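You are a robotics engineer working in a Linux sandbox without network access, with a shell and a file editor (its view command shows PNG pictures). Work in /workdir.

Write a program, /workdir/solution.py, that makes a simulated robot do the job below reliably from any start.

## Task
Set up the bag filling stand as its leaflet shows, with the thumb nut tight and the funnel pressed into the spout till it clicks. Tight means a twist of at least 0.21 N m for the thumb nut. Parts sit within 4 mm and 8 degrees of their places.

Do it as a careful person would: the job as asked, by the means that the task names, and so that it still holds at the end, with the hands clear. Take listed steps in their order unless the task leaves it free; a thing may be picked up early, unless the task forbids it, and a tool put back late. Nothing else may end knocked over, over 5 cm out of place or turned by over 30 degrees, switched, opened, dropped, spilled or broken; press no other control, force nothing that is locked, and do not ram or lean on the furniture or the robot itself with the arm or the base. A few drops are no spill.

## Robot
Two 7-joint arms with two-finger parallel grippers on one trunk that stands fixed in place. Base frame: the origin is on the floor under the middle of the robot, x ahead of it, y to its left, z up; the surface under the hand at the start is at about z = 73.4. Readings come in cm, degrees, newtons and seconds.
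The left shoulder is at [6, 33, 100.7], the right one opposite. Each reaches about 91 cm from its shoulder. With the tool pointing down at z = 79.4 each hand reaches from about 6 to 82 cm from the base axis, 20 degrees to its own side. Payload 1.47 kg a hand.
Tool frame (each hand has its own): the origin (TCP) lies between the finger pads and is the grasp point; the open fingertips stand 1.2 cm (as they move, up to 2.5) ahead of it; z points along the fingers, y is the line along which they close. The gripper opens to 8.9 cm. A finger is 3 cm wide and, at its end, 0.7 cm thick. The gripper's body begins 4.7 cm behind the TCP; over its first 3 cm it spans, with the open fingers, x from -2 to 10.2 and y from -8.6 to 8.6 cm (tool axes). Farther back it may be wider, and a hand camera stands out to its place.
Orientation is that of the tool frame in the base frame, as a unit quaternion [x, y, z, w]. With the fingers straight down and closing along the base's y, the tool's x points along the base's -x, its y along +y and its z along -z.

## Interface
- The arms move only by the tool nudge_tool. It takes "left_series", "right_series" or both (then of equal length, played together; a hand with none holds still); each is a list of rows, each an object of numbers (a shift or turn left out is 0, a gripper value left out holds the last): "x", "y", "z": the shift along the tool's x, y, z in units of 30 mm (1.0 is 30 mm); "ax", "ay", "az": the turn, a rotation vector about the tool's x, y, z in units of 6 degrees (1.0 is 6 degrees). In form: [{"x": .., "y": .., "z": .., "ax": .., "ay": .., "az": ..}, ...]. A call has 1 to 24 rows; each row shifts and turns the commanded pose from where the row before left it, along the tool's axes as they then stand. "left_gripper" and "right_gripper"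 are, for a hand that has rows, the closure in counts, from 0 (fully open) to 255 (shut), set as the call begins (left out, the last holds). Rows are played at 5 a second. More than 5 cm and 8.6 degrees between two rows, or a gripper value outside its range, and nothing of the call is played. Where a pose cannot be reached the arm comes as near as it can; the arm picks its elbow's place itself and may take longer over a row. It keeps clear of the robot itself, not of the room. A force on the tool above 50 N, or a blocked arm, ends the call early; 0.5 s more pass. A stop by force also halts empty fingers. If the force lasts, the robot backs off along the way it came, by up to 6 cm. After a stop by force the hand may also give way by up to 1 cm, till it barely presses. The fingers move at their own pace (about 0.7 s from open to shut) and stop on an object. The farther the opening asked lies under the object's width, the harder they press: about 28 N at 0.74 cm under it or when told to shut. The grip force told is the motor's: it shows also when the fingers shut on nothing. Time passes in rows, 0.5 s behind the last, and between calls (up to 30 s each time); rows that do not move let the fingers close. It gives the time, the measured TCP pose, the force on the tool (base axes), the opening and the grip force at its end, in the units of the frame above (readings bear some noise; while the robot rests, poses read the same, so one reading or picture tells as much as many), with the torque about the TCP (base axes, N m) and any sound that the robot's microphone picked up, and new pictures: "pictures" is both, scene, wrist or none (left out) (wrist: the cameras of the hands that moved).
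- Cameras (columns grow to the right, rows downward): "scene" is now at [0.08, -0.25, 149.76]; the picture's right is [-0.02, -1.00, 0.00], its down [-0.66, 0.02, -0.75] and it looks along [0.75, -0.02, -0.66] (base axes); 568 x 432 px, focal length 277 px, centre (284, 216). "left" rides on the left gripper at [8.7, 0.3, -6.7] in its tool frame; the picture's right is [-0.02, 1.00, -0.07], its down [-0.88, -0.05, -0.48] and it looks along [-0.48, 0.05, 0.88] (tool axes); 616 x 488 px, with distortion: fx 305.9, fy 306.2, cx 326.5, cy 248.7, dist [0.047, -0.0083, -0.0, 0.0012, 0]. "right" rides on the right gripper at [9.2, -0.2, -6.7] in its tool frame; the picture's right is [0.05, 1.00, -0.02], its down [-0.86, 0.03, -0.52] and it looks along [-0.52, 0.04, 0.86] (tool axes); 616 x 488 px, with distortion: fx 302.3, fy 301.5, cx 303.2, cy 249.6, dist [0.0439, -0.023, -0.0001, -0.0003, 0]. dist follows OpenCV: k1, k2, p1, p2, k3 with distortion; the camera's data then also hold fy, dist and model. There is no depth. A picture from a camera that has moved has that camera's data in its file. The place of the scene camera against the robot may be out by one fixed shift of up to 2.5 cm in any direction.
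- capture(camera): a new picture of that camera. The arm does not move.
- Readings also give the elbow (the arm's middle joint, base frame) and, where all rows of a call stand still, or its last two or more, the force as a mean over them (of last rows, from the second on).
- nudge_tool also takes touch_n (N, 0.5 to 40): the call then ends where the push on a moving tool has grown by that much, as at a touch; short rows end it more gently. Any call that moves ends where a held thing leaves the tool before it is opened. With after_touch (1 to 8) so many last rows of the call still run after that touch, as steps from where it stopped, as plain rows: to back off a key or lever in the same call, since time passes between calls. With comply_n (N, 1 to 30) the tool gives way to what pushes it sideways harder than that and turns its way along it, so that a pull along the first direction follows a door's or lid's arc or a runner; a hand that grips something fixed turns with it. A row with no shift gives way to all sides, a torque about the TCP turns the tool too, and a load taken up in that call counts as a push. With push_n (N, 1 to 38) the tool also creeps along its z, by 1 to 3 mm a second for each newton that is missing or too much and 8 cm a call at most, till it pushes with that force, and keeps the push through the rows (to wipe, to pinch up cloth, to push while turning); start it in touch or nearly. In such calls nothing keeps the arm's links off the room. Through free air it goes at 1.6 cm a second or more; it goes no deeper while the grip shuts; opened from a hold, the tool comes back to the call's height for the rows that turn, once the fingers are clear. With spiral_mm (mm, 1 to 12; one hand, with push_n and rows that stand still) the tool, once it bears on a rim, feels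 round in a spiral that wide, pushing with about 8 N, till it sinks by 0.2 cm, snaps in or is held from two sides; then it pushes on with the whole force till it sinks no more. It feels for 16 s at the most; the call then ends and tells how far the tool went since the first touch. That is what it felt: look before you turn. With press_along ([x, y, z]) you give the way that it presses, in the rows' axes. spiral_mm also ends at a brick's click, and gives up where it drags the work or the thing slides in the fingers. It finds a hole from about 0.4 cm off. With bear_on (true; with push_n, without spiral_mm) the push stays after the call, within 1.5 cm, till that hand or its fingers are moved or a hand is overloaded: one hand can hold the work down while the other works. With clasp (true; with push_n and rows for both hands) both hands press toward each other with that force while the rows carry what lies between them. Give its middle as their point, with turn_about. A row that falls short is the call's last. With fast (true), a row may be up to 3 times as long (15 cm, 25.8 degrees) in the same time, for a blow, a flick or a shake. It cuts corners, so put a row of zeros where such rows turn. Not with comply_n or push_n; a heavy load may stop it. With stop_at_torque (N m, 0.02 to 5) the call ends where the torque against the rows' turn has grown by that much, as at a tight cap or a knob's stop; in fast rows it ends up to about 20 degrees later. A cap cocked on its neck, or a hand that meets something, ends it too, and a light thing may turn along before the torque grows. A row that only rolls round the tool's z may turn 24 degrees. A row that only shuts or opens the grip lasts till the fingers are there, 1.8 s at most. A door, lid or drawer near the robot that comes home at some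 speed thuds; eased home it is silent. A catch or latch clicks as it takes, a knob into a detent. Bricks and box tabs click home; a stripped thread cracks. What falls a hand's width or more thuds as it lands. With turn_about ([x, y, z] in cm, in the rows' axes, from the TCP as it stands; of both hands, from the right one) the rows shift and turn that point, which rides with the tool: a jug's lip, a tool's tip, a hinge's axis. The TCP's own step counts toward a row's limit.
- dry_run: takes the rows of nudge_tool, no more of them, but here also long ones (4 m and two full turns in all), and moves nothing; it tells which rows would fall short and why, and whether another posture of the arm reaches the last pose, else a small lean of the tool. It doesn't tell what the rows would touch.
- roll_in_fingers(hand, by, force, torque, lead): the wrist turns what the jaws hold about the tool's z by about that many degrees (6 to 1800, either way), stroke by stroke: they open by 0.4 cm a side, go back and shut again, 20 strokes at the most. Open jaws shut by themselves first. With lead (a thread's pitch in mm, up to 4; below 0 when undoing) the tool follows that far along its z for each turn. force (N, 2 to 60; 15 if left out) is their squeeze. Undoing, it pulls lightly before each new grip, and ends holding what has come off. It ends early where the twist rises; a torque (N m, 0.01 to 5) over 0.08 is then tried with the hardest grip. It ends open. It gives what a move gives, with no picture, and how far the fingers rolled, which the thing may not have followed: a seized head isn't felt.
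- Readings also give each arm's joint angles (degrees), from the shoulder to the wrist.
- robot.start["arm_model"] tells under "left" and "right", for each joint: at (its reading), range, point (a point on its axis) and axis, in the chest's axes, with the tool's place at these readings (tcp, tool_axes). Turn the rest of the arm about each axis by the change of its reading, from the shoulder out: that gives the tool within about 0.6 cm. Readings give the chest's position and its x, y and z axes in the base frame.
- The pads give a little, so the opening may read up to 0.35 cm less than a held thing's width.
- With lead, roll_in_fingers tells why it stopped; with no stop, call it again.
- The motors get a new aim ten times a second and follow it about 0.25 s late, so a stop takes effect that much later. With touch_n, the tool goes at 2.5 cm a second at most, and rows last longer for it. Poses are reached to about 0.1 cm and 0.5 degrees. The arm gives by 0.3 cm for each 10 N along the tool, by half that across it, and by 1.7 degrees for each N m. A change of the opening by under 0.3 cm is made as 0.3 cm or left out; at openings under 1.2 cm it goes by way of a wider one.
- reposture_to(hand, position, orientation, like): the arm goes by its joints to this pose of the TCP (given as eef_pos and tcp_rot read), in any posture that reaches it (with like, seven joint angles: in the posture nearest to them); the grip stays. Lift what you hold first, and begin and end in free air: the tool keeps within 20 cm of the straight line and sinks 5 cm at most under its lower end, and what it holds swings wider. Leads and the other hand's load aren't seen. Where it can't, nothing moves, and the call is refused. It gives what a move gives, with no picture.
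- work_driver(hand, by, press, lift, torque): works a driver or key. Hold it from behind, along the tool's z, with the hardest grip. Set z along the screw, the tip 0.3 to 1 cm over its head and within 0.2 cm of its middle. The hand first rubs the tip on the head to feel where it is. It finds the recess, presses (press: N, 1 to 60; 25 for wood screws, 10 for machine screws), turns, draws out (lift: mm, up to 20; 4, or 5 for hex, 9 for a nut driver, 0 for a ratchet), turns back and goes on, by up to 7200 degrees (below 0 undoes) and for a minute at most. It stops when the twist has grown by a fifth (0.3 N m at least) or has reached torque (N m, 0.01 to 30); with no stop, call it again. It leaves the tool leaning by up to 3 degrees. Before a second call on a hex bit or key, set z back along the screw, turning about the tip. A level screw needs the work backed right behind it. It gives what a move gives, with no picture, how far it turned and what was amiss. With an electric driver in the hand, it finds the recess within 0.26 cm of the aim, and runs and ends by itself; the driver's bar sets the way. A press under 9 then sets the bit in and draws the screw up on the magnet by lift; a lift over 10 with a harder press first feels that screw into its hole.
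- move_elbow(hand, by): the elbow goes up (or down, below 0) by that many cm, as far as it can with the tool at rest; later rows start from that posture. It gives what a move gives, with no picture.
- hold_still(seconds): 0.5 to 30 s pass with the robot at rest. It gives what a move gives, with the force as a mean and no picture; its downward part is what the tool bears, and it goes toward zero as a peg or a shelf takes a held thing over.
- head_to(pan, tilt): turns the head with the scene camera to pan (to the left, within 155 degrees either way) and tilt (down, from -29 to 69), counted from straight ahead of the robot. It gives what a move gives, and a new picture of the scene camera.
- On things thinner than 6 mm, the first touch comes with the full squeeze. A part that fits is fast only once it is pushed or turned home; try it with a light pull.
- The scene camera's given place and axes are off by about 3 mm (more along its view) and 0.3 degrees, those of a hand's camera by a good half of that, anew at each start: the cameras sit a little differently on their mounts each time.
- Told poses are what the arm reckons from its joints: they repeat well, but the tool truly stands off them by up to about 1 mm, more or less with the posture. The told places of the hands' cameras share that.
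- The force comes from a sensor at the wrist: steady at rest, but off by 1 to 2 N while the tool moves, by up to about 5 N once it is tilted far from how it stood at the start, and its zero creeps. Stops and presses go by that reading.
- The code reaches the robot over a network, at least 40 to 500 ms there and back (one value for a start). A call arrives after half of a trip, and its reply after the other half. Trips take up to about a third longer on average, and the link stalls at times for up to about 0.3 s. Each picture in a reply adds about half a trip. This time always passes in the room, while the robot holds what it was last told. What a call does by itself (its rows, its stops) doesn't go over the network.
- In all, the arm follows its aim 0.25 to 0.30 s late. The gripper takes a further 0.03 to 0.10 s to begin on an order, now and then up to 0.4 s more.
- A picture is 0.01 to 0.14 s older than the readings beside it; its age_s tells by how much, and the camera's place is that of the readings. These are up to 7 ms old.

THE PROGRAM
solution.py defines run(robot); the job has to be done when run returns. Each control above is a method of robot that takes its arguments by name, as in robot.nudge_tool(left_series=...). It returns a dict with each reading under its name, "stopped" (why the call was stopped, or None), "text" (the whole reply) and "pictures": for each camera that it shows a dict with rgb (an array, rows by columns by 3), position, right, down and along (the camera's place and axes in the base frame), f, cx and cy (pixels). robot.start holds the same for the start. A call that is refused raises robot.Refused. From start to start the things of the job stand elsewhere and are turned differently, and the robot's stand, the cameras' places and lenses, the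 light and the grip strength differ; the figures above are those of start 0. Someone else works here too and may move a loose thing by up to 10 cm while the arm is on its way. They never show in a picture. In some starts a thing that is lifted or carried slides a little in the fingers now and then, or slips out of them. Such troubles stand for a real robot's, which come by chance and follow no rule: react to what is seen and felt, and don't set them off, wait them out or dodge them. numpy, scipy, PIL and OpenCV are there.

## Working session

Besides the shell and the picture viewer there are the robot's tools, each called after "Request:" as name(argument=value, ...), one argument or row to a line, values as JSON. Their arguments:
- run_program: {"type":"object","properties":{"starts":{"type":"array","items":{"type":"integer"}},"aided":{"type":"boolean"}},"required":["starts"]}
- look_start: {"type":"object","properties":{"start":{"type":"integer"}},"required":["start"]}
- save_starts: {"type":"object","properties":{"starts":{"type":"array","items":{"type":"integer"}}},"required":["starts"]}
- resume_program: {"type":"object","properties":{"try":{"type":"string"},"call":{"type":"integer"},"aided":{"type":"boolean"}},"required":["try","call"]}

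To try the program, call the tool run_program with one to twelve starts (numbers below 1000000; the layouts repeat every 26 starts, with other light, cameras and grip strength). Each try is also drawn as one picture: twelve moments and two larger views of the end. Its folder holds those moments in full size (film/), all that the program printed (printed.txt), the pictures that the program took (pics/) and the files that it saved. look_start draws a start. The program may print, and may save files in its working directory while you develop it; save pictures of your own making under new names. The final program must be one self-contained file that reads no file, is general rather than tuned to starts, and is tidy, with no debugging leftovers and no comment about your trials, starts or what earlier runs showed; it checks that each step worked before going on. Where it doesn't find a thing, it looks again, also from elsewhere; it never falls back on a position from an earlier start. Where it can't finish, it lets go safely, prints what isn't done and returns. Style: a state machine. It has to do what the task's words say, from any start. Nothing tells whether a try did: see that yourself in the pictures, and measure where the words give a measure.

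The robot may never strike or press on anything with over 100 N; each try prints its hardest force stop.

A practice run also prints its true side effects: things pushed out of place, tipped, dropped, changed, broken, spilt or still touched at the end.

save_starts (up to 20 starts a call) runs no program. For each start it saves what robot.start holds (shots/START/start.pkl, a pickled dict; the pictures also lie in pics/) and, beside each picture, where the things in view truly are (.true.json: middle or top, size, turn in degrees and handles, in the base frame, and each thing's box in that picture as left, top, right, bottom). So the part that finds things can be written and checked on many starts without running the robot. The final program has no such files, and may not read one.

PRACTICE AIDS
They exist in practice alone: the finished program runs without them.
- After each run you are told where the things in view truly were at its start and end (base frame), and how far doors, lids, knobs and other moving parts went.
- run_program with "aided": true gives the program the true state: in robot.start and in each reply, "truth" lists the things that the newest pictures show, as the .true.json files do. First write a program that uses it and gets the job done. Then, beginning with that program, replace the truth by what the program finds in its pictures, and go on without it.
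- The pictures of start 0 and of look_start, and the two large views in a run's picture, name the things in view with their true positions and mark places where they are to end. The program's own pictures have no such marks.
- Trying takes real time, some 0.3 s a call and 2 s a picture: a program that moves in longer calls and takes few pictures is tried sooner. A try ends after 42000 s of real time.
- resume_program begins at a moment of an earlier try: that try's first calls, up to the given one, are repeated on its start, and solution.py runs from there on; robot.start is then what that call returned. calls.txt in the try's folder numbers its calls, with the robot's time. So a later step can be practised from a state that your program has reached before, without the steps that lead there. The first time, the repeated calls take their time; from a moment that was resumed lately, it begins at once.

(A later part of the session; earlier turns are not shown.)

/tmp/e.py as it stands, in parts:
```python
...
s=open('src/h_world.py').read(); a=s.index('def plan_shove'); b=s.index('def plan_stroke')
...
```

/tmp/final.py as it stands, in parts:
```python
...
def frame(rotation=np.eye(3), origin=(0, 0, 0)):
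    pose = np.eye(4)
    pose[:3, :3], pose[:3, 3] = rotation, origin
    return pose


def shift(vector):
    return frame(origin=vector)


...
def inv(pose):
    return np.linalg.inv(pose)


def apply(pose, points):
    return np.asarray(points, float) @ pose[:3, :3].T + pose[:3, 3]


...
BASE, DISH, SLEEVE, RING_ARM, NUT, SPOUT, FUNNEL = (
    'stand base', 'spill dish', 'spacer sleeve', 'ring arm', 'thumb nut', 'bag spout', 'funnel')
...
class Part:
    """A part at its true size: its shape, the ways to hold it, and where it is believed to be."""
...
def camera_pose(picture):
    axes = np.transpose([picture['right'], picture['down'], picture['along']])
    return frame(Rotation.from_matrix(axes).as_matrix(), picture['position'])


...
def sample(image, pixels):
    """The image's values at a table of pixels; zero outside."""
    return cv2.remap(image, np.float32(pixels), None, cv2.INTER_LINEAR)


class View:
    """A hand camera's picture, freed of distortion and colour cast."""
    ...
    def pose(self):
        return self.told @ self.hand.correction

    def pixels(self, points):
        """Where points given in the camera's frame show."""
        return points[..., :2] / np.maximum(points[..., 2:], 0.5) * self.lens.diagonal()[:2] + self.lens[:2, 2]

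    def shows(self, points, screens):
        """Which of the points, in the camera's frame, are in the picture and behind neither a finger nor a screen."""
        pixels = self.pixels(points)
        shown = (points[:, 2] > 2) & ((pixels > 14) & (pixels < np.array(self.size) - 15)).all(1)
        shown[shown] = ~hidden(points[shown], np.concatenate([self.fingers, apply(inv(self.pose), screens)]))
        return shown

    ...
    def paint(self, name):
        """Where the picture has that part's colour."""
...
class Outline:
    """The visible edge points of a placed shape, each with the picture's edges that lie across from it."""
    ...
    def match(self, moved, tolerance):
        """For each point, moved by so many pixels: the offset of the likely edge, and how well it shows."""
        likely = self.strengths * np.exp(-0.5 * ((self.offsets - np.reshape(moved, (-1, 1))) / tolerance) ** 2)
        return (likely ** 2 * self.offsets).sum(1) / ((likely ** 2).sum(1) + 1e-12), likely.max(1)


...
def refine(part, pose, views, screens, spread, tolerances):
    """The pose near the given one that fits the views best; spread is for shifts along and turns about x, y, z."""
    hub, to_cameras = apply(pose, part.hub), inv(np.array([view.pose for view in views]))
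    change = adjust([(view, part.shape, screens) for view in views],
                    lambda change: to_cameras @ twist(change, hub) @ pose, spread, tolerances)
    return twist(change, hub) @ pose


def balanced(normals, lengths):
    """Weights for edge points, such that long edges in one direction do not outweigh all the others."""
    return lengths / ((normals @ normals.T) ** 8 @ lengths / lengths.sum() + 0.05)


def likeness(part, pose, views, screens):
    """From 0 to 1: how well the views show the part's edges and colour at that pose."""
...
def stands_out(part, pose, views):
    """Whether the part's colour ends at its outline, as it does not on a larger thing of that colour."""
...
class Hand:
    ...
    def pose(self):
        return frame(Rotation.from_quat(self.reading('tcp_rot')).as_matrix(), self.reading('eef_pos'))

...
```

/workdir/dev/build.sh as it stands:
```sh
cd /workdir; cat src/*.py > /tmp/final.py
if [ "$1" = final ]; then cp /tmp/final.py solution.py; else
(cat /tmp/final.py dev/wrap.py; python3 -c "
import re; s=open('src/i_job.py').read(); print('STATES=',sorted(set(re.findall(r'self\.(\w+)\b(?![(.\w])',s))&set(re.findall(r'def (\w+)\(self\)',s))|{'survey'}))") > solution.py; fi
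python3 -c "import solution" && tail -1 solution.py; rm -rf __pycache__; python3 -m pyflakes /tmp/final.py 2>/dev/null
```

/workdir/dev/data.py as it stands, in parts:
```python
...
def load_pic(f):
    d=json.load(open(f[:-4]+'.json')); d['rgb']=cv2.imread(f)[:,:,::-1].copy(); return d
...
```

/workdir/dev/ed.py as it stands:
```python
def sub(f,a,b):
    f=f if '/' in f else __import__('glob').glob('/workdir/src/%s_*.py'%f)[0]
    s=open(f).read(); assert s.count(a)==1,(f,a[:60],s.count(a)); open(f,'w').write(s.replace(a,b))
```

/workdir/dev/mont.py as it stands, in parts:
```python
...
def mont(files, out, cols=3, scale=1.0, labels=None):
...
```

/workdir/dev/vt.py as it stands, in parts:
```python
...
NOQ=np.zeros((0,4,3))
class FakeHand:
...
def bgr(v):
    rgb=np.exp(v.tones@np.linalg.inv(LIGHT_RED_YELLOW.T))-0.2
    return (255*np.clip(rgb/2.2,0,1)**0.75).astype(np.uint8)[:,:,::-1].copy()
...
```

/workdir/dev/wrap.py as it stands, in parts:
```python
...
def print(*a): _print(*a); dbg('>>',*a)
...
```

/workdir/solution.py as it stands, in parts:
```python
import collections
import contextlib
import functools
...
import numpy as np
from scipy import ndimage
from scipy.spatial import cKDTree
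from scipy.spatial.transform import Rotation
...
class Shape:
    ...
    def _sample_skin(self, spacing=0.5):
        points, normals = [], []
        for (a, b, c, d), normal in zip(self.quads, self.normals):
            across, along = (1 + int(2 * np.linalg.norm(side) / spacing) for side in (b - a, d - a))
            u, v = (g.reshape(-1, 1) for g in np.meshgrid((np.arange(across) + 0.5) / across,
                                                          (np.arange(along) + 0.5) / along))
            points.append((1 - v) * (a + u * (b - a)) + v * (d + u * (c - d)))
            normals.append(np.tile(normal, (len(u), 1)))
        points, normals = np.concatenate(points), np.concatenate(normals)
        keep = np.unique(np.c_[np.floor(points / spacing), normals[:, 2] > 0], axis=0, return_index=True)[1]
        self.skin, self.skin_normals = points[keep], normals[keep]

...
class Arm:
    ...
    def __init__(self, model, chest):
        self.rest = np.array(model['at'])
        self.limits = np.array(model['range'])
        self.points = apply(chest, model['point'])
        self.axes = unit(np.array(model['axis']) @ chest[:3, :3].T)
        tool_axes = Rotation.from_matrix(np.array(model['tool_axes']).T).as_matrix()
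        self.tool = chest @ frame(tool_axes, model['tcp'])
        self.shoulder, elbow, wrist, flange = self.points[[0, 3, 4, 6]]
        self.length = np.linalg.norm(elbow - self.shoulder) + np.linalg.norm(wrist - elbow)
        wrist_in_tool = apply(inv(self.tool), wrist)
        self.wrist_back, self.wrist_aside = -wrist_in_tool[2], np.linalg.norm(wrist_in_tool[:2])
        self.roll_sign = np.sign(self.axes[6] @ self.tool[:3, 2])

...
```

```bash
cd /workdir && python3 - <<'EOF'
exec(open('dev/ed.py').read())
sub('a','from scipy import ndimage\n','')
sub('b','self.skin, self.skin_normals = points[keep], normals[keep]','self.skin = points[keep]')
sub('d','self.shoulder, elbow, wrist, flange = self.points[[0, 3, 4, 6]]','self.shoulder, elbow, wrist = self.points[[0, 3, 4]]')
sub('a','import collections\n','''"""Sets up the bag filling stand: dish, sleeve, ring arm, thumb nut (tight), spout and funnel (clicked in).

The parts are found by fitting their shapes to the edges in the hand cameras' pictures. The state machine
in class Job brings each part to its place, checks the result, and takes the work up again after a setback.
"""

import collections
''')
EOF
sh dev/build.sh final; head -20 solution.py; cp solution.py dev/final_v1.py
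```

```text
    job.run(job.survey)
"""Sets up the bag filling stand: dish, sleeve, ring arm, thumb nut (tight), spout and funnel (clicked in).

The parts are found by fitting their shapes to the edges in the hand cameras' pictures. The state machine
in class Job brings each part to its place, checks the result, and takes the work up again after a setback.
"""

import collections
import contextlib
import functools
import itertools

import cv2
import numpy as np
from scipy.spatial import cKDTree
from scipy.spatial.transform import Rotation

# ----------------------------------------------------------------------------
# Rigid motions: 4 x 4 matrices, lengths in cm, angles in degrees
# ----------------------------------------------------------------------------
```

Request:
run_program(
  starts=[13,14,15,16,17,18,19,20,21,22],
  aided=false,
)

```text
start 13: the program ran to its end; ended at 597 s after 314 calls; force stops 0; side effects: none; picture: runs/032_start13/film.png
truly, at the start (base frame, cm): spill dish middle [79.0, -1.0, 74.5], turned 16.0 degrees; spacer sleeve middle [64.4, -3.9, 79.9], turned -115.0 degrees; ring arm middle [73.3, 11.3, 74.0], turned 110.0 degrees; bag spout middle [50.4, -8.7, 76.5], turned 82.0 degrees; thumb nut middle [75.6, -27.7, 73.9], turned -103.0 degrees; filling funnel middle [61.0, -37.9, 76.5], turned -87.0 degrees; filling stand base middle [66.7, -17.8, 82.1], turned -47.0 degrees; burnt bar middle [50.8, -51.4, 75.0], turned -92.0 degrees; funnel rest middle [69.5, -39.9, 74.7], turned -102.0 degrees; bar rest middle [50.8, -51.4, 73.8], turned -92.0 degrees; terminal nut middle [68.6, -53.3, 81.9], turned -100.0 degrees; new bar middle [66.8, -63.8, 80.6], turned -100.0 degrees
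truly, at the end (base frame, cm): spill dish middle [64.8, -19.5, 75.8], turned 2.0 degrees; spacer sleeve middle [70.9, -13.8, 81.2], turned -101.0 degrees; ring arm middle [67.5, -17.1, 88.8], turned -47.0 degrees; bag spout middle [64.8, -19.5, 87.9], turned 67.0 degrees; thumb nut middle [70.9, -13.9, 90.3], turned 117.0 degrees; filling funnel middle [64.8, -19.5, 93.8], turned 53.0 degrees; burnt bar middle [50.8, -51.4, 75.0], turned -92.0 degrees; bar rest middle [50.8, -51.4, 73.8], turned -92.0 degrees; sealer press arm middle [63.2, -85.2, 100.6], turned to 100.0 degrees (shut 0.0, open 100.0); scrap tray middle [43.1, -82.2, 74.3], turned -119.0 degrees; new bar middle [66.8, -63.8, 80.6], turned -100.0 degrees; bag sealer middle [65.9, -67.6, 79.4], turned -100.0 degrees
truly, parts that move: sealer press arm turns from 0 (shut) to 100 (open) degrees: 100 at the start, 100 to 100 on the way, 100 at the end
The stand base is found.
The spill dish is in its place.
The spacer sleeve is in its place.
Setback: the ring arm is not where it was.
The ring arm is in its place.
The thumb nut is in its place.
The thumb nut is tight at 0.35 N m.
The bag spout is in its place.
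The funnel is in its place.
The funnel has clicked into the spout.
The bag filling stand is set up.

start 14: the program ran to its end; ended at 709 s after 440 calls; force stops 0; side effects: none; picture: runs/032_start14/film.png
truly, at the start (base frame, cm): spill dish middle [59.8, 33.2, 74.9], turned -13.0 degrees; spacer sleeve middle [66.7, 23.7, 80.1], turned -101.0 degrees; ring arm middle [59.5, 8.7, 74.4], turned 14.0 degrees; bag spout middle [47.7, 11.7, 76.8], turned -128.0 degrees; thumb nut middle [63.0, -12.0, 74.4], turned 56.0 degrees; filling funnel middle [72.4, -11.1, 77.5], turned -173.0 degrees; burnt bar middle [64.4, -30.9, 75.3], turned -117.0 degrees; bar rest middle [64.4, -30.9, 74.2], turned -117.0 degrees; terminal nut middle [76.0, -30.6, 81.2], turned -79.0 degrees; funnel rest middle [79.2, -2.5, 75.1], turned -92.0 degrees; filling stand base middle [72.9, 11.5, 82.1], turned -75.0 degrees
truly, at the end (base frame, cm): spill dish middle [71.2, 11.9, 76.1], turned 18.0 degrees; spacer sleeve middle [78.9, 13.8, 81.3], turned -79.0 degrees; ring arm middle [74.5, 12.7, 88.5], turned -77.0 degrees; bag spout middle [71.1, 11.9, 87.6], turned -100.0 degrees; thumb nut middle [78.9, 13.8, 90.0], turned -31.0 degrees; filling funnel middle [71.1, 11.9, 93.3], turned -162.0 degrees; scrap tray middle [66.2, -57.6, 74.7], turned -80.0 degrees
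truly, parts that move: sealer press arm turns from 0 (shut) to 100 (open) degrees: 100 at the start, 100 to 100 on the way, 100 at the end
The stand base is found.
The spill dish is in its place.
The spacer sleeve is in its place.
The ring arm is in its place.
The thumb nut is in its place.
The thumb nut is tight at 0.34 N m.
The bag spout is in its place.
The funnel is in its place.
The funnel has clicked into the spout.
The bag filling stand is set up.

start 15: the program ran to its end; ended at 599 s after 345 calls; force stops 0; side effects: none; picture: runs/032_start15/film.png
truly, at the start (base frame, cm): spill dish middle [65.7, 24.6, 74.3], turned -173.0 degrees; spacer sleeve middle [63.3, 10.5, 79.4], turned -111.0 degrees; ring arm middle [44.4, 15.7, 73.8], turned -175.0 degrees; bag spout middle [50.8, 28.7, 76.2], turned -71.0 degrees; thumb nut middle [48.4, 4.1, 73.7], turned -65.0 degrees; filling funnel middle [47.3, -12.0, 76.8], turned -126.0 degrees; filling stand base middle [62.8, 0.6, 81.5], turned -110.0 degrees
truly, at the end (base frame, cm): spill dish middle [60.7, 1.1, 75.5], turned -103.0 degrees; spacer sleeve middle [68.0, -1.3, 80.6], turned -101.0 degrees; ring arm middle [63.8, 0.0, 87.8], turned -110.0 degrees; bag spout middle [60.6, 1.3, 86.9], turned -121.0 degrees; filling funnel middle [60.6, 1.3, 92.5], turned -85.0 degrees; sealer press arm middle [68.6, -68.9, 97.3], turned to 100.0 degrees (shut 0.0, open 100.0); burnt bar middle [51.8, -42.4, 74.7], turned -69.0 degrees; bar rest middle [51.8, -42.4, 73.6], turned -69.0 degrees; scrap tray middle [58.7, -67.4, 74.1], turned -86.0 degrees; terminal nut middle [67.9, -59.2, 80.7], turned -86.0 degrees; new bar middle [67.3, -49.8, 79.6], turned -86.0 degrees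; terminal nut middle [66.7, -40.4, 80.7], turned -86.0 degrees; bag sealer middle [67.3, -53.2, 78.5], turned -86.0 degrees
truly, parts that move: sealer press arm turns from 0 (shut) to 100 (open) degrees: 100 at the start, 100 to 100 on the way, 100 at the end
The stand base is found.
The spill dish is in its place.
The spacer sleeve is in its place.
The ring arm is in its place.
The thumb nut is in its place.
The thumb nut is tight at 0.37 N m.
The bag spout is in its place.
The funnel is in its place.
The funnel has clicked into the spout.
The bag filling stand is set up.

start 16: the program ran to its end; ended at 1264 s after 712 calls; force stops 0; side effects: none; picture: runs/032_start16/film.png
truly, at the start (base frame, cm): spill dish middle [70.9, 9.5, 73.8], turned -177.0 degrees; spacer sleeve middle [59.5, -5.6, 78.9], turned -110.0 degrees; ring arm middle [78.8, -4.5, 73.3], turned 47.0 degrees; bag spout middle [47.7, -26.5, 75.7], turned -2.0 degrees; thumb nut middle [55.3, -13.0, 73.3], turned -52.0 degrees; filling funnel middle [56.1, -32.0, 76.3], turned -16.0 degrees; filling stand base middle [71.5, -17.8, 80.9], turned -61.0 degrees
truly, at the end (base frame, cm): spill dish middle [69.5, -19.1, 75.0], turned 137.0 degrees; spacer sleeve middle [76.2, -15.1, 80.1], turned -113.0 degrees; ring arm middle [72.4, -17.4, 86.8], turned -61.0 degrees; bag spout middle [47.7, -26.5, 75.7], turned -2.0 degrees; thumb nut middle [51.0, -15.1, 73.3], turned -64.0 degrees; filling funnel middle [56.1, -32.0, 76.3], turned -16.0 degrees; sealer press arm middle [52.5, -84.7, 98.3], turned to 100.0 degrees (shut 0.0, open 100.0); burnt bar middle [51.3, -52.1, 74.4], turned -116.0 degrees; bar rest middle [51.3, -52.1, 73.2], turned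 -116.0 degrees; new bar middle [59.1, -65.5, 79.5], turned -109.0 degrees; terminal nut middle [55.9, -74.9, 80.8], turned -109.0 degrees; terminal nut middle [62.4, -56.0, 80.8], turned -109.0 degrees; bag sealer middle [57.7, -68.8, 78.4], turned -109.0 degrees; scrap tray middle [38.4, -84.4, 73.7], turned -98.0 degrees
truly, parts that move: sealer press arm turns from 0 (shut) to 100 (open) degrees: 100 at the start, 100 to 100 on the way, 100 at the end
The stand base is found.
The spill dish is in its place.
The spacer sleeve is in its place.
The ring arm is in its place.
Setback: the thumb nut has slipped out of the fingers.
Setback: the thumb nut is not in sight.
Setback: the thumb nut is not in sight.
Setback: the thumb nut is not in sight.
Setback: the thumb nut is not in sight.
Setback: the thumb nut is not in sight.
Setback: neither hand can take or shift the thumb nut as it lies.
Setback: the thumb nut is not in sight.
Setback: the thumb nut is not in sight.
Not done: the thumb nut is not in its place; the bag spout is not in its place; the funnel is not in its place; the thumb nut is not tight; the funnel has not clicked.

start 17: the program ran to its end; ended at 602 s after 358 calls; force stops 0; side effects: none; picture: runs/032_start17/film.png
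truly, at the start (base frame, cm): spill dish middle [68.7, 22.9, 75.2], turned -102.0 degrees; spacer sleeve middle [54.2, 10.8, 80.3], turned -81.0 degrees; ring arm middle [46.7, 12.5, 74.7], turned -30.0 degrees; bag spout middle [67.6, 34.7, 77.1], turned -96.0 degrees; thumb nut middle [63.5, -23.8, 74.6], turned 74.0 degrees; filling funnel middle [48.6, -6.6, 77.7], turned 68.0 degrees; burnt bar middle [59.6, -41.4, 75.7], turned -92.0 degrees; filling stand base middle [66.3, 4.2, 82.4], turned -129.0 degrees; bar rest middle [59.6, -41.4, 74.6], turned -92.0 degrees
truly, at the end (base frame, cm): spill dish middle [64.5, 5.5, 76.4], turned -105.0 degrees; spacer sleeve middle [70.7, 0.7, 81.6], turned -73.0 degrees; ring arm middle [67.2, 3.5, 88.7], turned -129.0 degrees; bag spout middle [64.5, 5.6, 87.9], turned -105.0 degrees; filling funnel middle [64.5, 5.6, 93.5], turned 40.0 degrees; burnt bar middle [59.6, -41.4, 75.7], turned -92.0 degrees; bar rest middle [59.6, -41.4, 74.6], turned -92.0 degrees; terminal nut middle [70.2, -44.8, 81.5], turned -71.0 degrees; scrap tray middle [65.6, -67.2, 75.0], turned -83.0 degrees
truly, parts that move: sealer press arm turns from 0 (shut) to 100 (open) degrees: 100 at the start, 100 to 100 on the way, 100 at the end
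The stand base is found.
Setback: the spill dish has slipped out of the fingers.
The spill dish is in its place.
The spacer sleeve is in its place.
The ring arm is in its place.
The thumb nut is in its place.
The thumb nut is tight at 0.39 N m.
The bag spout is in its place.
The funnel is in its place.
The funnel has clicked into the spout.
The bag filling stand is set up.

start 18: the program ran to its end; ended at 520 s after 332 calls; force stops 0; side effects: none; picture: runs/032_start18/film.png
truly, at the start (base frame, cm): spill dish middle [65.5, 12.0, 74.0], turned 75.0 degrees; spacer sleeve middle [68.2, -3.4, 79.3], turned -76.0 degrees; ring arm middle [47.4, 7.7, 73.5], turned -101.0 degrees; bag spout middle [57.1, -11.6, 76.0], turned -129.0 degrees; thumb nut middle [79.1, -3.5, 73.5], turned 112.0 degrees; filling funnel middle [61.5, -28.8, 76.6], turned -92.0 degrees; filling stand base middle [69.4, -15.8, 81.4], turned -105.0 degrees; funnel rest middle [72.8, -34.1, 74.2], turned -98.0 degrees; burnt bar middle [55.0, -50.5, 74.5], turned -145.0 degrees; bar rest middle [55.0, -50.5, 73.4], turned -145.0 degrees; filling stand leaflet middle [95.3, -11.0, 85.6], turned -91.0 degrees; terminal nut middle [71.5, -58.0, 80.8], turned -95.0 degrees
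truly, at the end (base frame, cm): spill dish middle [67.1, -15.3, 75.3], turned 88.0 degrees; spacer sleeve middle [74.8, -17.5, 80.6], turned -109.0 degrees; ring arm middle [70.4, -16.2, 87.9], turned -107.0 degrees; bag spout middle [67.0, -15.2, 87.1], turned -131.0 degrees; thumb nut middle [74.8, -17.6, 89.5], turned 111.0 degrees; filling funnel middle [67.0, -15.2, 92.8], turned -110.0 degrees; burnt bar middle [55.0, -50.5, 74.5], turned -145.0 degrees; bar rest middle [55.0, -50.5, 73.4], turned -145.0 degrees; terminal nut middle [71.5, -58.0, 80.8], turned -95.0 degrees
The stand base is found.
The spill dish is in its place.
The spacer sleeve is in its place.
The ring arm is in its place.
The thumb nut is in its place.
The thumb nut is tight at 0.34 N m.
The bag spout is in its place.
The funnel is in its place.
The funnel has clicked into the spout.
The bag filling stand is set up.

start 19: the program ran to its end; ended at 657 s after 382 calls; force stops 0; side effects: none; picture: runs/032_start19/film.png
truly, at the start (base frame, cm): spill dish middle [72.5, 19.7, 73.8], turned -167.0 degrees; spacer sleeve middle [65.0, 12.4, 78.9], turned -99.0 degrees; ring arm middle [43.4, 7.7, 73.3], turned -166.0 degrees; bag spout middle [61.5, 27.7, 75.7], turned 122.0 degrees; thumb nut middle [61.4, -20.4, 73.3], turned -168.0 degrees; filling funnel middle [50.1, -11.5, 76.3], turned 19.0 degrees; burnt bar middle [56.0, -33.4, 74.3], turned -79.0 degrees; bar rest middle [56.0, -33.4, 73.2], turned -79.0 degrees; filling stand base middle [68.3, -2.3, 81.0], turned -98.0 degrees; terminal nut middle [68.2, -38.6, 81.4], turned -84.0 degrees; funnel rest middle [74.2, -17.7, 74.0], turned -120.0 degrees
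truly, at the end (base frame, cm): spill dish middle [66.4, -2.1, 75.0], turned -176.0 degrees; spacer sleeve middle [74.0, -3.5, 80.2], turned -122.0 degrees; ring arm middle [69.6, -2.8, 87.3], turned -99.0 degrees; bag spout middle [66.2, -2.3, 86.5], turned 82.0 degrees; thumb nut middle [74.1, -3.4, 88.8], turned 18.0 degrees; filling funnel middle [66.2, -2.3, 92.1], turned -36.0 degrees; sealer press arm middle [71.4, -71.2, 100.3], turned to 100.0 degrees (shut 0.0, open 100.0); scrap tray middle [57.0, -72.6, 73.6], turned -70.0 degrees; terminal nut middle [70.3, -60.2, 81.4], turned -84.0 degrees; new bar middle [69.3, -49.4, 80.0], turned -84.0 degrees; burnt bar middle [56.0, -33.4, 74.3], turned -79.0 degrees
truly, parts that move: sealer press arm turns from 0 (shut) to 100 (open) degrees: 100 at the start, 100 to 100 on the way, 100 at the end
The stand base is found.
The spill dish is in its place.
The spacer sleeve is in its place.
The ring arm is in its place.
The thumb nut is in its place.
The thumb nut is tight at 0.34 N m.
The bag spout is in its place.
The funnel is in its place.
The funnel has clicked into the spout.
The bag filling stand is set up.

start 20: the program ran to its end; ended at 741 s after 357 calls; force stops 0; side effects: none; picture: runs/032_start20/film.png
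truly, at the start (base frame, cm): 
truly, at the end (base frame, cm): spill dish middle [66.6, -9.7, 75.7], turned 130.0 degrees; spacer sleeve middle [74.2, -6.5, 81.2], turned -124.0 degrees; ring arm middle [69.9, -8.4, 88.7], turned -66.0 degrees; bag spout middle [66.6, -9.9, 87.8], turned -137.0 degrees; thumb nut middle [74.2, -6.4, 90.2], turned -103.0 degrees; filling funnel middle [66.6, -9.9, 93.7], turned -85.0 degrees; burnt bar middle [55.8, -47.2, 74.9], turned -126.0 degrees; bar rest middle [55.8, -47.2, 73.8], turned -126.0 degrees; scrap tray middle [51.9, -79.4, 74.2], turned -107.0 degrees; terminal nut middle [71.5, -50.4, 80.9], turned -84.0 degrees
The stand base is found.
The spill dish is in its place.
The spacer sleeve is in its place.
The ring arm is in its place.
The thumb nut is in its place.
The thumb nut is tight at 0.38 N m.
The bag spout is in its place.
The funnel is in its place.
The funnel has clicked into the spout.
The bag filling stand is set up.

start 21: the program ran to its end; ended at 920 s after 588 calls; force stops 0; side effects: none; picture: runs/032_start21/film.png
truly, at the start (base frame, cm): spill dish middle [67.5, 21.7, 73.7], turned 81.0 degrees; spacer sleeve middle [71.6, 8.9, 78.7], turned -98.0 degrees; ring arm middle [59.2, -0.2, 73.2], turned 6.0 degrees; bag spout middle [45.7, 11.1, 75.5], turned -85.0 degrees; thumb nut middle [62.0, -16.8, 73.1], turned -19.0 degrees; filling funnel middle [50.4, -1.7, 76.2], turned -3.0 degrees; terminal nut middle [76.5, -42.9, 80.0], turned -74.0 degrees; burnt bar middle [67.4, -43.9, 74.2], turned -78.0 degrees; bar rest middle [67.4, -43.9, 73.1], turned -78.0 degrees; funnel rest middle [79.6, -16.5, 73.8], turned -85.0 degrees; new bar middle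 [79.0, -51.8, 78.8], turned -74.0 degrees; filling stand base middle [73.1, -0.3, 80.7], turned -83.0 degrees; bag sealer middle [79.6, -55.1, 77.8], turned -74.0 degrees; terminal nut middle [81.5, -60.7, 80.0], turned -74.0 degrees
truly, at the end (base frame, cm): spill dish middle [71.1, -0.5, 74.9], turned 89.0 degrees; spacer sleeve middle [78.6, 0.9, 79.9], turned -104.0 degrees; ring arm middle [74.3, 0.0, 86.9], turned -80.0 degrees; bag spout middle [71.0, -0.6, 86.1], turned -137.0 degrees; thumb nut middle [78.6, 0.8, 88.3], turned -130.0 degrees; filling funnel middle [71.0, -0.6, 91.6], turned -12.0 degrees
The stand base is found.
The spill dish is in its place.
The spacer sleeve is in its place.
The ring arm is in its place.
The thumb nut is in its place.
The thumb nut is tight at 0.33 N m.
The bag spout is in its place.
The funnel is in its place.
The funnel has clicked into the spout.
The bag filling stand is set up.

start 22: the program ran to its end; ended at 639 s after 375 calls; force stops 0; side effects: none; picture: runs/032_start22/film.png
truly, at the start (base frame, cm): spill dish middle [38.1, 11.0, 74.4], turned -78.0 degrees; spacer sleeve middle [74.4, 11.1, 79.8], turned -100.0 degrees; ring arm middle [50.3, -3.2, 73.9], turned 7.0 degrees; bag spout middle [50.0, 11.2, 76.4], turned -61.0 degrees; thumb nut middle [58.0, 17.2, 73.8], turned -175.0 degrees; filling funnel middle [47.8, -12.2, 77.1], turned 23.0 degrees
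truly, at the end (base frame, cm): spill dish middle [64.7, -4.6, 75.7], turned -121.0 degrees; spacer sleeve middle [72.7, -6.4, 81.1], turned -114.0 degrees; ring arm middle [68.1, -5.3, 88.6], turned -103.0 degrees; bag spout middle [64.6, -4.6, 87.7], turned -73.0 degrees; thumb nut middle [72.7, -6.3, 90.1], turned -127.0 degrees; filling funnel middle [64.6, -4.6, 93.6], turned 136.0 degrees; sealer press arm middle [69.6, -68.6, 97.7], turned to 100.0 degrees (shut 0.0, open 100.0); scrap tray middle [53.5, -71.4, 74.2], turned -92.0 degrees; burnt bar middle [57.9, -45.3, 74.8], turned -71.0 degrees; bar rest middle [57.9, -45.3, 73.7], turned -71.0 degrees; new bar middle [70.1, -49.2, 79.7], turned -92.0 degrees
truly, parts that move: sealer press arm turns from 0 (shut) to 100 (open) degrees: 100 at the start, 100 to 100 on the way, 100 at the end
The stand base is found.
The spill dish is in its place.
The spacer sleeve is in its place.
The ring arm is in its place.
The thumb nut is in its place.
The thumb nut is tight at 0.36 N m.
The bag spout is in its place.
The funnel is in its place.
The funnel has clicked into the spout.
The bag filling stand is set up.
```

View /workdir/runs/032_start16/film.png

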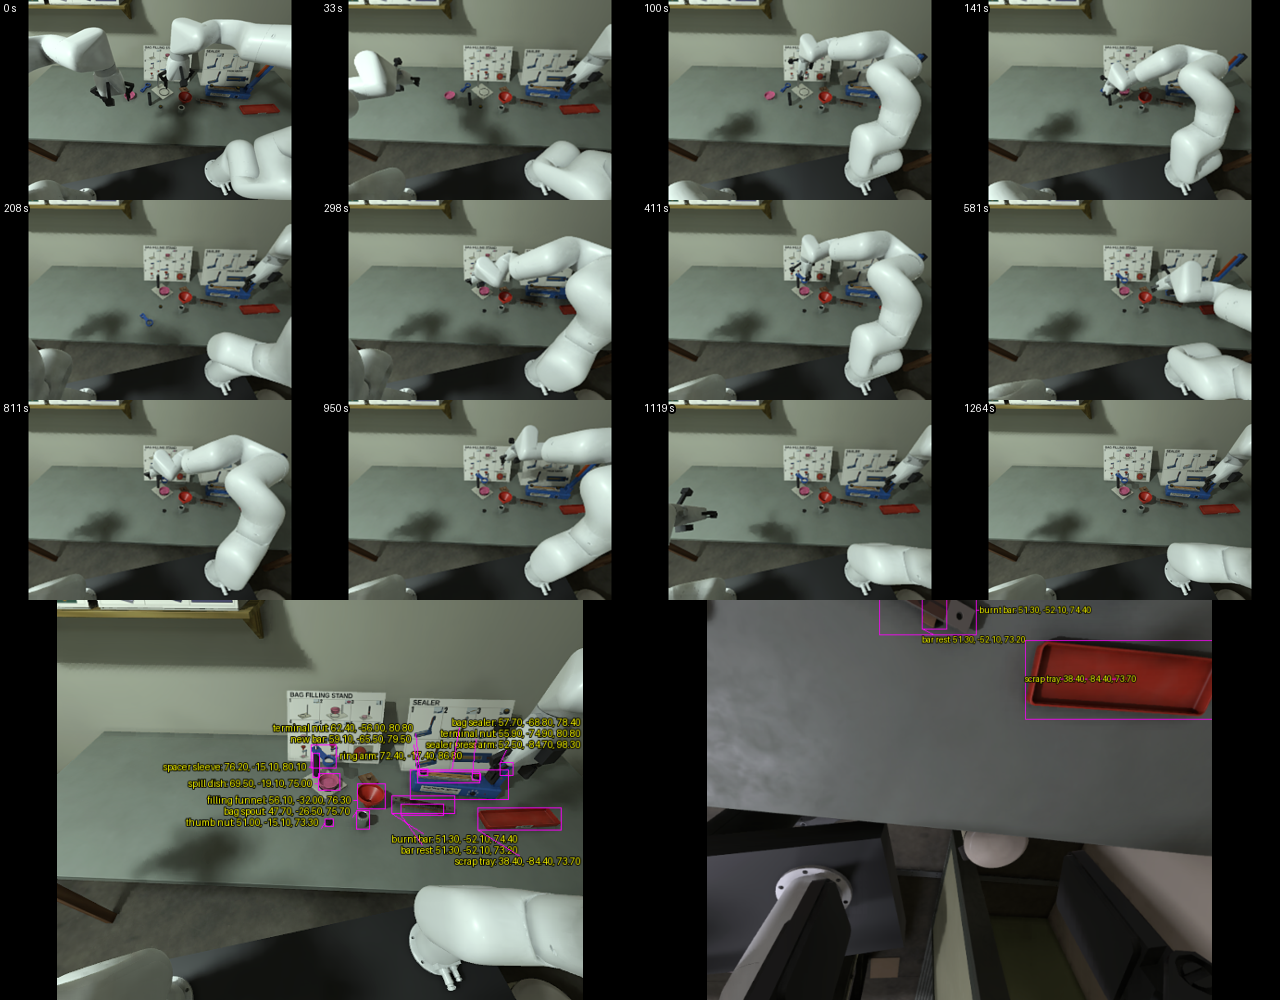

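```bash
cd /workdir && ls runs/032_start16; ls runs/032_start16/pics | grep png | tr '\n' ' ' | cut -c1-1500; echo; grep -n capture runs/032_start16/calls.txt | sed -n '40,75p' | cut -d: -f2 | tr '\n' ';'; echo; cat dev/data.py; cat dev/mont.py; cat runs/032_start16/pics/$(ls runs/032_start16/pics | grep json | sed -n 70p)
```

```text
calls.txt
film
film.png
pics
printed.txt
solution.py
000_left.png 000_right.png 000_scene.png 001_left.png 002_right.png 008_right.png 010_right.png 012_right.png 015_right.png 017_right.png 020_right.png 025_left.png 028_left.png 031_left.png 034_left.png 036_left.png 038_left.png 041_left.png 045_left.png 051_right.png 055_right.png 058_right.png 060_right.png 066_right.png 069_right.png 071_right.png 077_right.png 080_right.png 082_right.png 084_right.png 089_right.png 091_right.png 094_right.png 101_right.png 104_right.png 109_left.png 111_left.png 117_left.png 121_left.png 125_right.png 128_right.png 133_right.png 135_right.png 139_right.png 144_right.png 146_right.png 148_right.png 150_right.png 158_right.png 160_right.png 162_right.png 165_right.png 167_right.png 169_right.png 171_right.png 175_right.png 177_right.png 179_right.png 182_right.png 184_right.png 186_right.png 188_right.png 190_right.png 193_right.png 196_right.png 198_right.png 202_right.png 205_right.png 209_left.png 212_left.png 214_left.png 217_left.png 219_left.png 221_left.png 223_left.png 226_left.png 228_left.png 230_left.png 234_left.png 236_left.png 241_right.png 244_right.png 247_right.png 249_right.png 251_right.png 253_right.png 255_right.png 259_right.png 261_right.png 263_right.png 265_right.png 268_right.png 270_right.png 272_right.png 274_right.png 276_right.png 279_right.png 281_right.png 285_right.png 287_right.png 291_left.png 294_left.png 296_left.png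 298_left.png 300_left.png 302_left.png 305_left.png 308_left.png 310_left.png 312_left.

110 226.4 s capture;114 230.0 s capture;118 237.7 s capture;120 241.2 s capture;122 244.5 s capture;124 246.3 s capture;131 258.2 s capture;133 260.1 s capture;135 261.7 s capture;137 266.9 s capture;139 268.8 s capture;141 270.4 s capture;143 275.1 s capture;146 282.6 s capture;148 294.7 s capture;150 296.6 s capture;152 298.3 s capture;154 303.5 s capture;156 305.3 s capture;158 307.0 s capture;160 312.5 s capture;162 314.4 s capture;165 317.5 s capture;167 322.2 s capture;171 329.8 s capture;173 331.5 s capture;177 342.9 s capture;180 346.4 s capture;182 348.3 s capture;184 350.5 s capture;186 352.4 s capture;188 354.0 s capture;190 359.3 s capture;193 362.7 s capture;195 364.4 s capture;197 366.6 s capture;
import pickle, cv2, numpy as np, glob
RUNS={0:'011_start0',1:'012_start1',3:'012_start3',6:'012_start6',9:'012_start9',11:'012_start11'}
def load_log(s):
    L=pickle.load(open(f'/workdir/runs/{RUNS[s]}/log.pkl','rb'))
    for e in L: e['pic']['rgb']=cv2.imdecode(e['pic']['rgb'],1)
    return L
import json
def load_pic(f):
    d=json.load(open(f[:-4]+'.json')); d['rgb']=cv2.imread(f)[:,:,::-1].copy(); return d
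def load_any(S):
    if S in RUNS: return load_log(S)
    from scipy.spatial.transform import Rotation
    st=pickle.load(open(f'/workdir/shots/{S}/start.pkl','rb')); T={}
    for f in glob.glob(f'/workdir/shots/{S}/pics/*.true.json'): T.update({o['name']:o for o in json.load(open(f))['things']})
    def cam(p): M=np.eye(4); M[:3,:3]=np.transpose([p['right'],p['down'],p['along']]); M[:3,3]=p['position']; return M
    L=[]
    for f in sorted(glob.glob(f'/workdir/runs/011_start{S}/pics/*t.png')):
        side=f[:-4].split('_')[-1]; t=np.eye(4); t[:3,:3]=Rotation.from_quat(st[side+'_tcp_rot']).as_matrix(); t[:3,3]=st[side+'_eef_pos']
        p=load_pic(f); first='/000_' in f
        L.append(dict(tag='start' if first else 'survey',side=side,pic=p,tool=cam(p)@np.linalg.inv(cam(st['pictures'][side]))@t,opening=8.87 if first else .5,truth=T))
    return L
import sys, cv2, numpy as np
def mont(files, out, cols=3, scale=1.0, labels=None):
    ims=[cv2.imread(f) if isinstance(f,str) else f for f in files]
    h=max(i.shape[0] for i in ims); w=max(i.shape[1] for i in ims)
    rows=(len(ims)+cols-1)//cols
    M=np.zeros((rows*h,cols*w,3),np.uint8)
    for k,i in enumerate(ims):
        r,c=divmod(k,cols); M[r*h:r*h+i.shape[0],c*w:c*w+i.shape[1]]=i
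        lab=labels[k] if labels else (files[k][-40:] if isinstance(files[k],str) else '')
        cv2.putText(M,lab,(c*w+3,r*h+14),0,0.45,(0,255,255),1)
    if scale!=1: M=cv2.resize(M,None,fx=scale,fy=scale,interpolation=cv2.INTER_AREA if scale<1 else cv2.INTER_CUBIC)
    cv2.imwrite(out,M)
if __name__=='__main__':
    mont(sys.argv[4:],sys.argv[1],int(sys.argv[2]),float(sys.argv[3]))
{"position": [63.03, 5.97, 104.53], "right": [0.0301, -0.9996, 0.0021], "down": [-0.9994, -0.0301, -0.0172], "along": [0.0173, -0.0016, -0.9999], "f": 299.6, "cx": 292.4, "cy": 243.4, "fy": 299.8, "dist": [0.1, -0.0232, 0.0004, -0.0001, 0], "model": "radial", "age_s": 0.1}
```

```bash
cd /workdir && cat > dev/t_nut16.py <<'EOF'
exec(open('dev/vt.py').read())
D='runs/032_start16/pics/'
def mount_of(side):
    p=load_pic(D+'000_%s.png'%side); c=camera_pose(p); R=np.diag([-1.,1,-1]); return frame(R.T@c[:3,:3],(8.9,0,-6.7))
H={s:FakeHand(s,mount_of(s)) for s in('left','right')}
def V(n):
    f=glob.glob(D+'%03d_*t.png'%n)[0]; return View(H[f[:-4].split('_')[-1]],load_pic(f)),f
nut=Part(NUT,0.965)
def detail(part,pose,view):
    placement=inv(view.pose)@pose; o=Outline(view,part.shape,placement,NOQ,4)
    skin=apply(placement,part.shape.skin[::1+len(part.shape.skin)//200]); skin=skin[view.shows(skin,apply(pose,part.shape.quads))]
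    if o.share<.2: return 'unseen'
    tol=np.hypot(0.9,0.04*view.lens[0,0]/np.linalg.norm(apply(placement,part.hub)))
    return 'edges %.2f paint %.2f'%(np.average(o.match(0,tol)[1],weights=balanced(o.normals,o.weights)),np.mean(sample(view.paint(part.name),view.pixels(skin)[None])[0]))
if __name__=='__main__':
  ims=[];labs=[]
  for n,at in [(12,(55.3,-13)),(20,(55.3,-13)),(38,(55.3,-13)),(135,(55.3,-13)),(144,(51,-15.1)),(148,(51,-15.1)),(162,(51,-15.1)),(179,(51,-15.1)),(186,(51,-15.1)),(221,(51,-15.1))]:
    v,f=V(n); pose=shift((*at,72.62)); pose=refine(nut,pose,[v],NOQ,(1,1,0,0,0,8),(8,5,3,2,1.2))
    print(f[-13:],'like %.2f'%likeness(nut,pose,[v],NOQ),detail(nut,pose,v),stands_out(nut,pose,[v]),pose[:3,3],'grain %.4f'%v.grain)
    c=v.pixels(apply(inv(v.pose)@pose,nut.hub)); r=2.5*300/np.linalg.norm(apply(inv(v.pose)@pose,nut.hub)); k=100/r; M=np.array([[k,0,100-k*c[0]],[0,k,100-k*c[1]]])
    ims.append(np.vstack([cv2.warpAffine(bgr(v),M,(200,200),flags=cv2.INTER_CUBIC),cv2.warpAffine(np.uint8(255*np.dstack([v.paint(NUT)]*3)),M,(200,200))])); labs.append(f[-13:])
  mont(ims,'/tmp/n.png',5,1,labs)
EOF
python3 dev/t_nut16.py
```

```text
012_right.png like 0.70 edges 0.77 paint 0.36 True [ 55.22 -13.    72.62] grain 0.0095
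020_right.png like 0.71 edges 0.78 paint 0.34 True [ 55.28 -13.04  72.62] grain 0.0079
/038_left.png like 0.69 edges 0.76 paint 0.32 True [ 55.06 -13.26  72.62] grain 0.0097
135_right.png like 0.52 edges 0.57 paint 0.24 True [ 55.25 -13.    72.62] grain 0.0076
144_right.png like 0.00 edges 0.19 paint 0.00 True [ 51.76 -14.87  72.62] grain 0.0073
148_right.png like 0.00 edges 0.04 paint 0.00 True [ 51.12 -15.06  72.62] grain 0.0072
162_right.png like 0.00 edges 0.60 paint 0.00 True [ 51.02 -15.05  72.62] grain 0.0079
179_right.png like 0.14 edges 0.63 paint 0.04 True [ 51.04 -15.08  72.62] grain 0.0075
186_right.png like 0.00 unseen True [ 50.9  -15.71  72.62] grain 0.0106
/221_left.png like 0.11 edges 0.66 paint 0.03 True [ 50.88 -15.06  72.62] grain 0.0091
```

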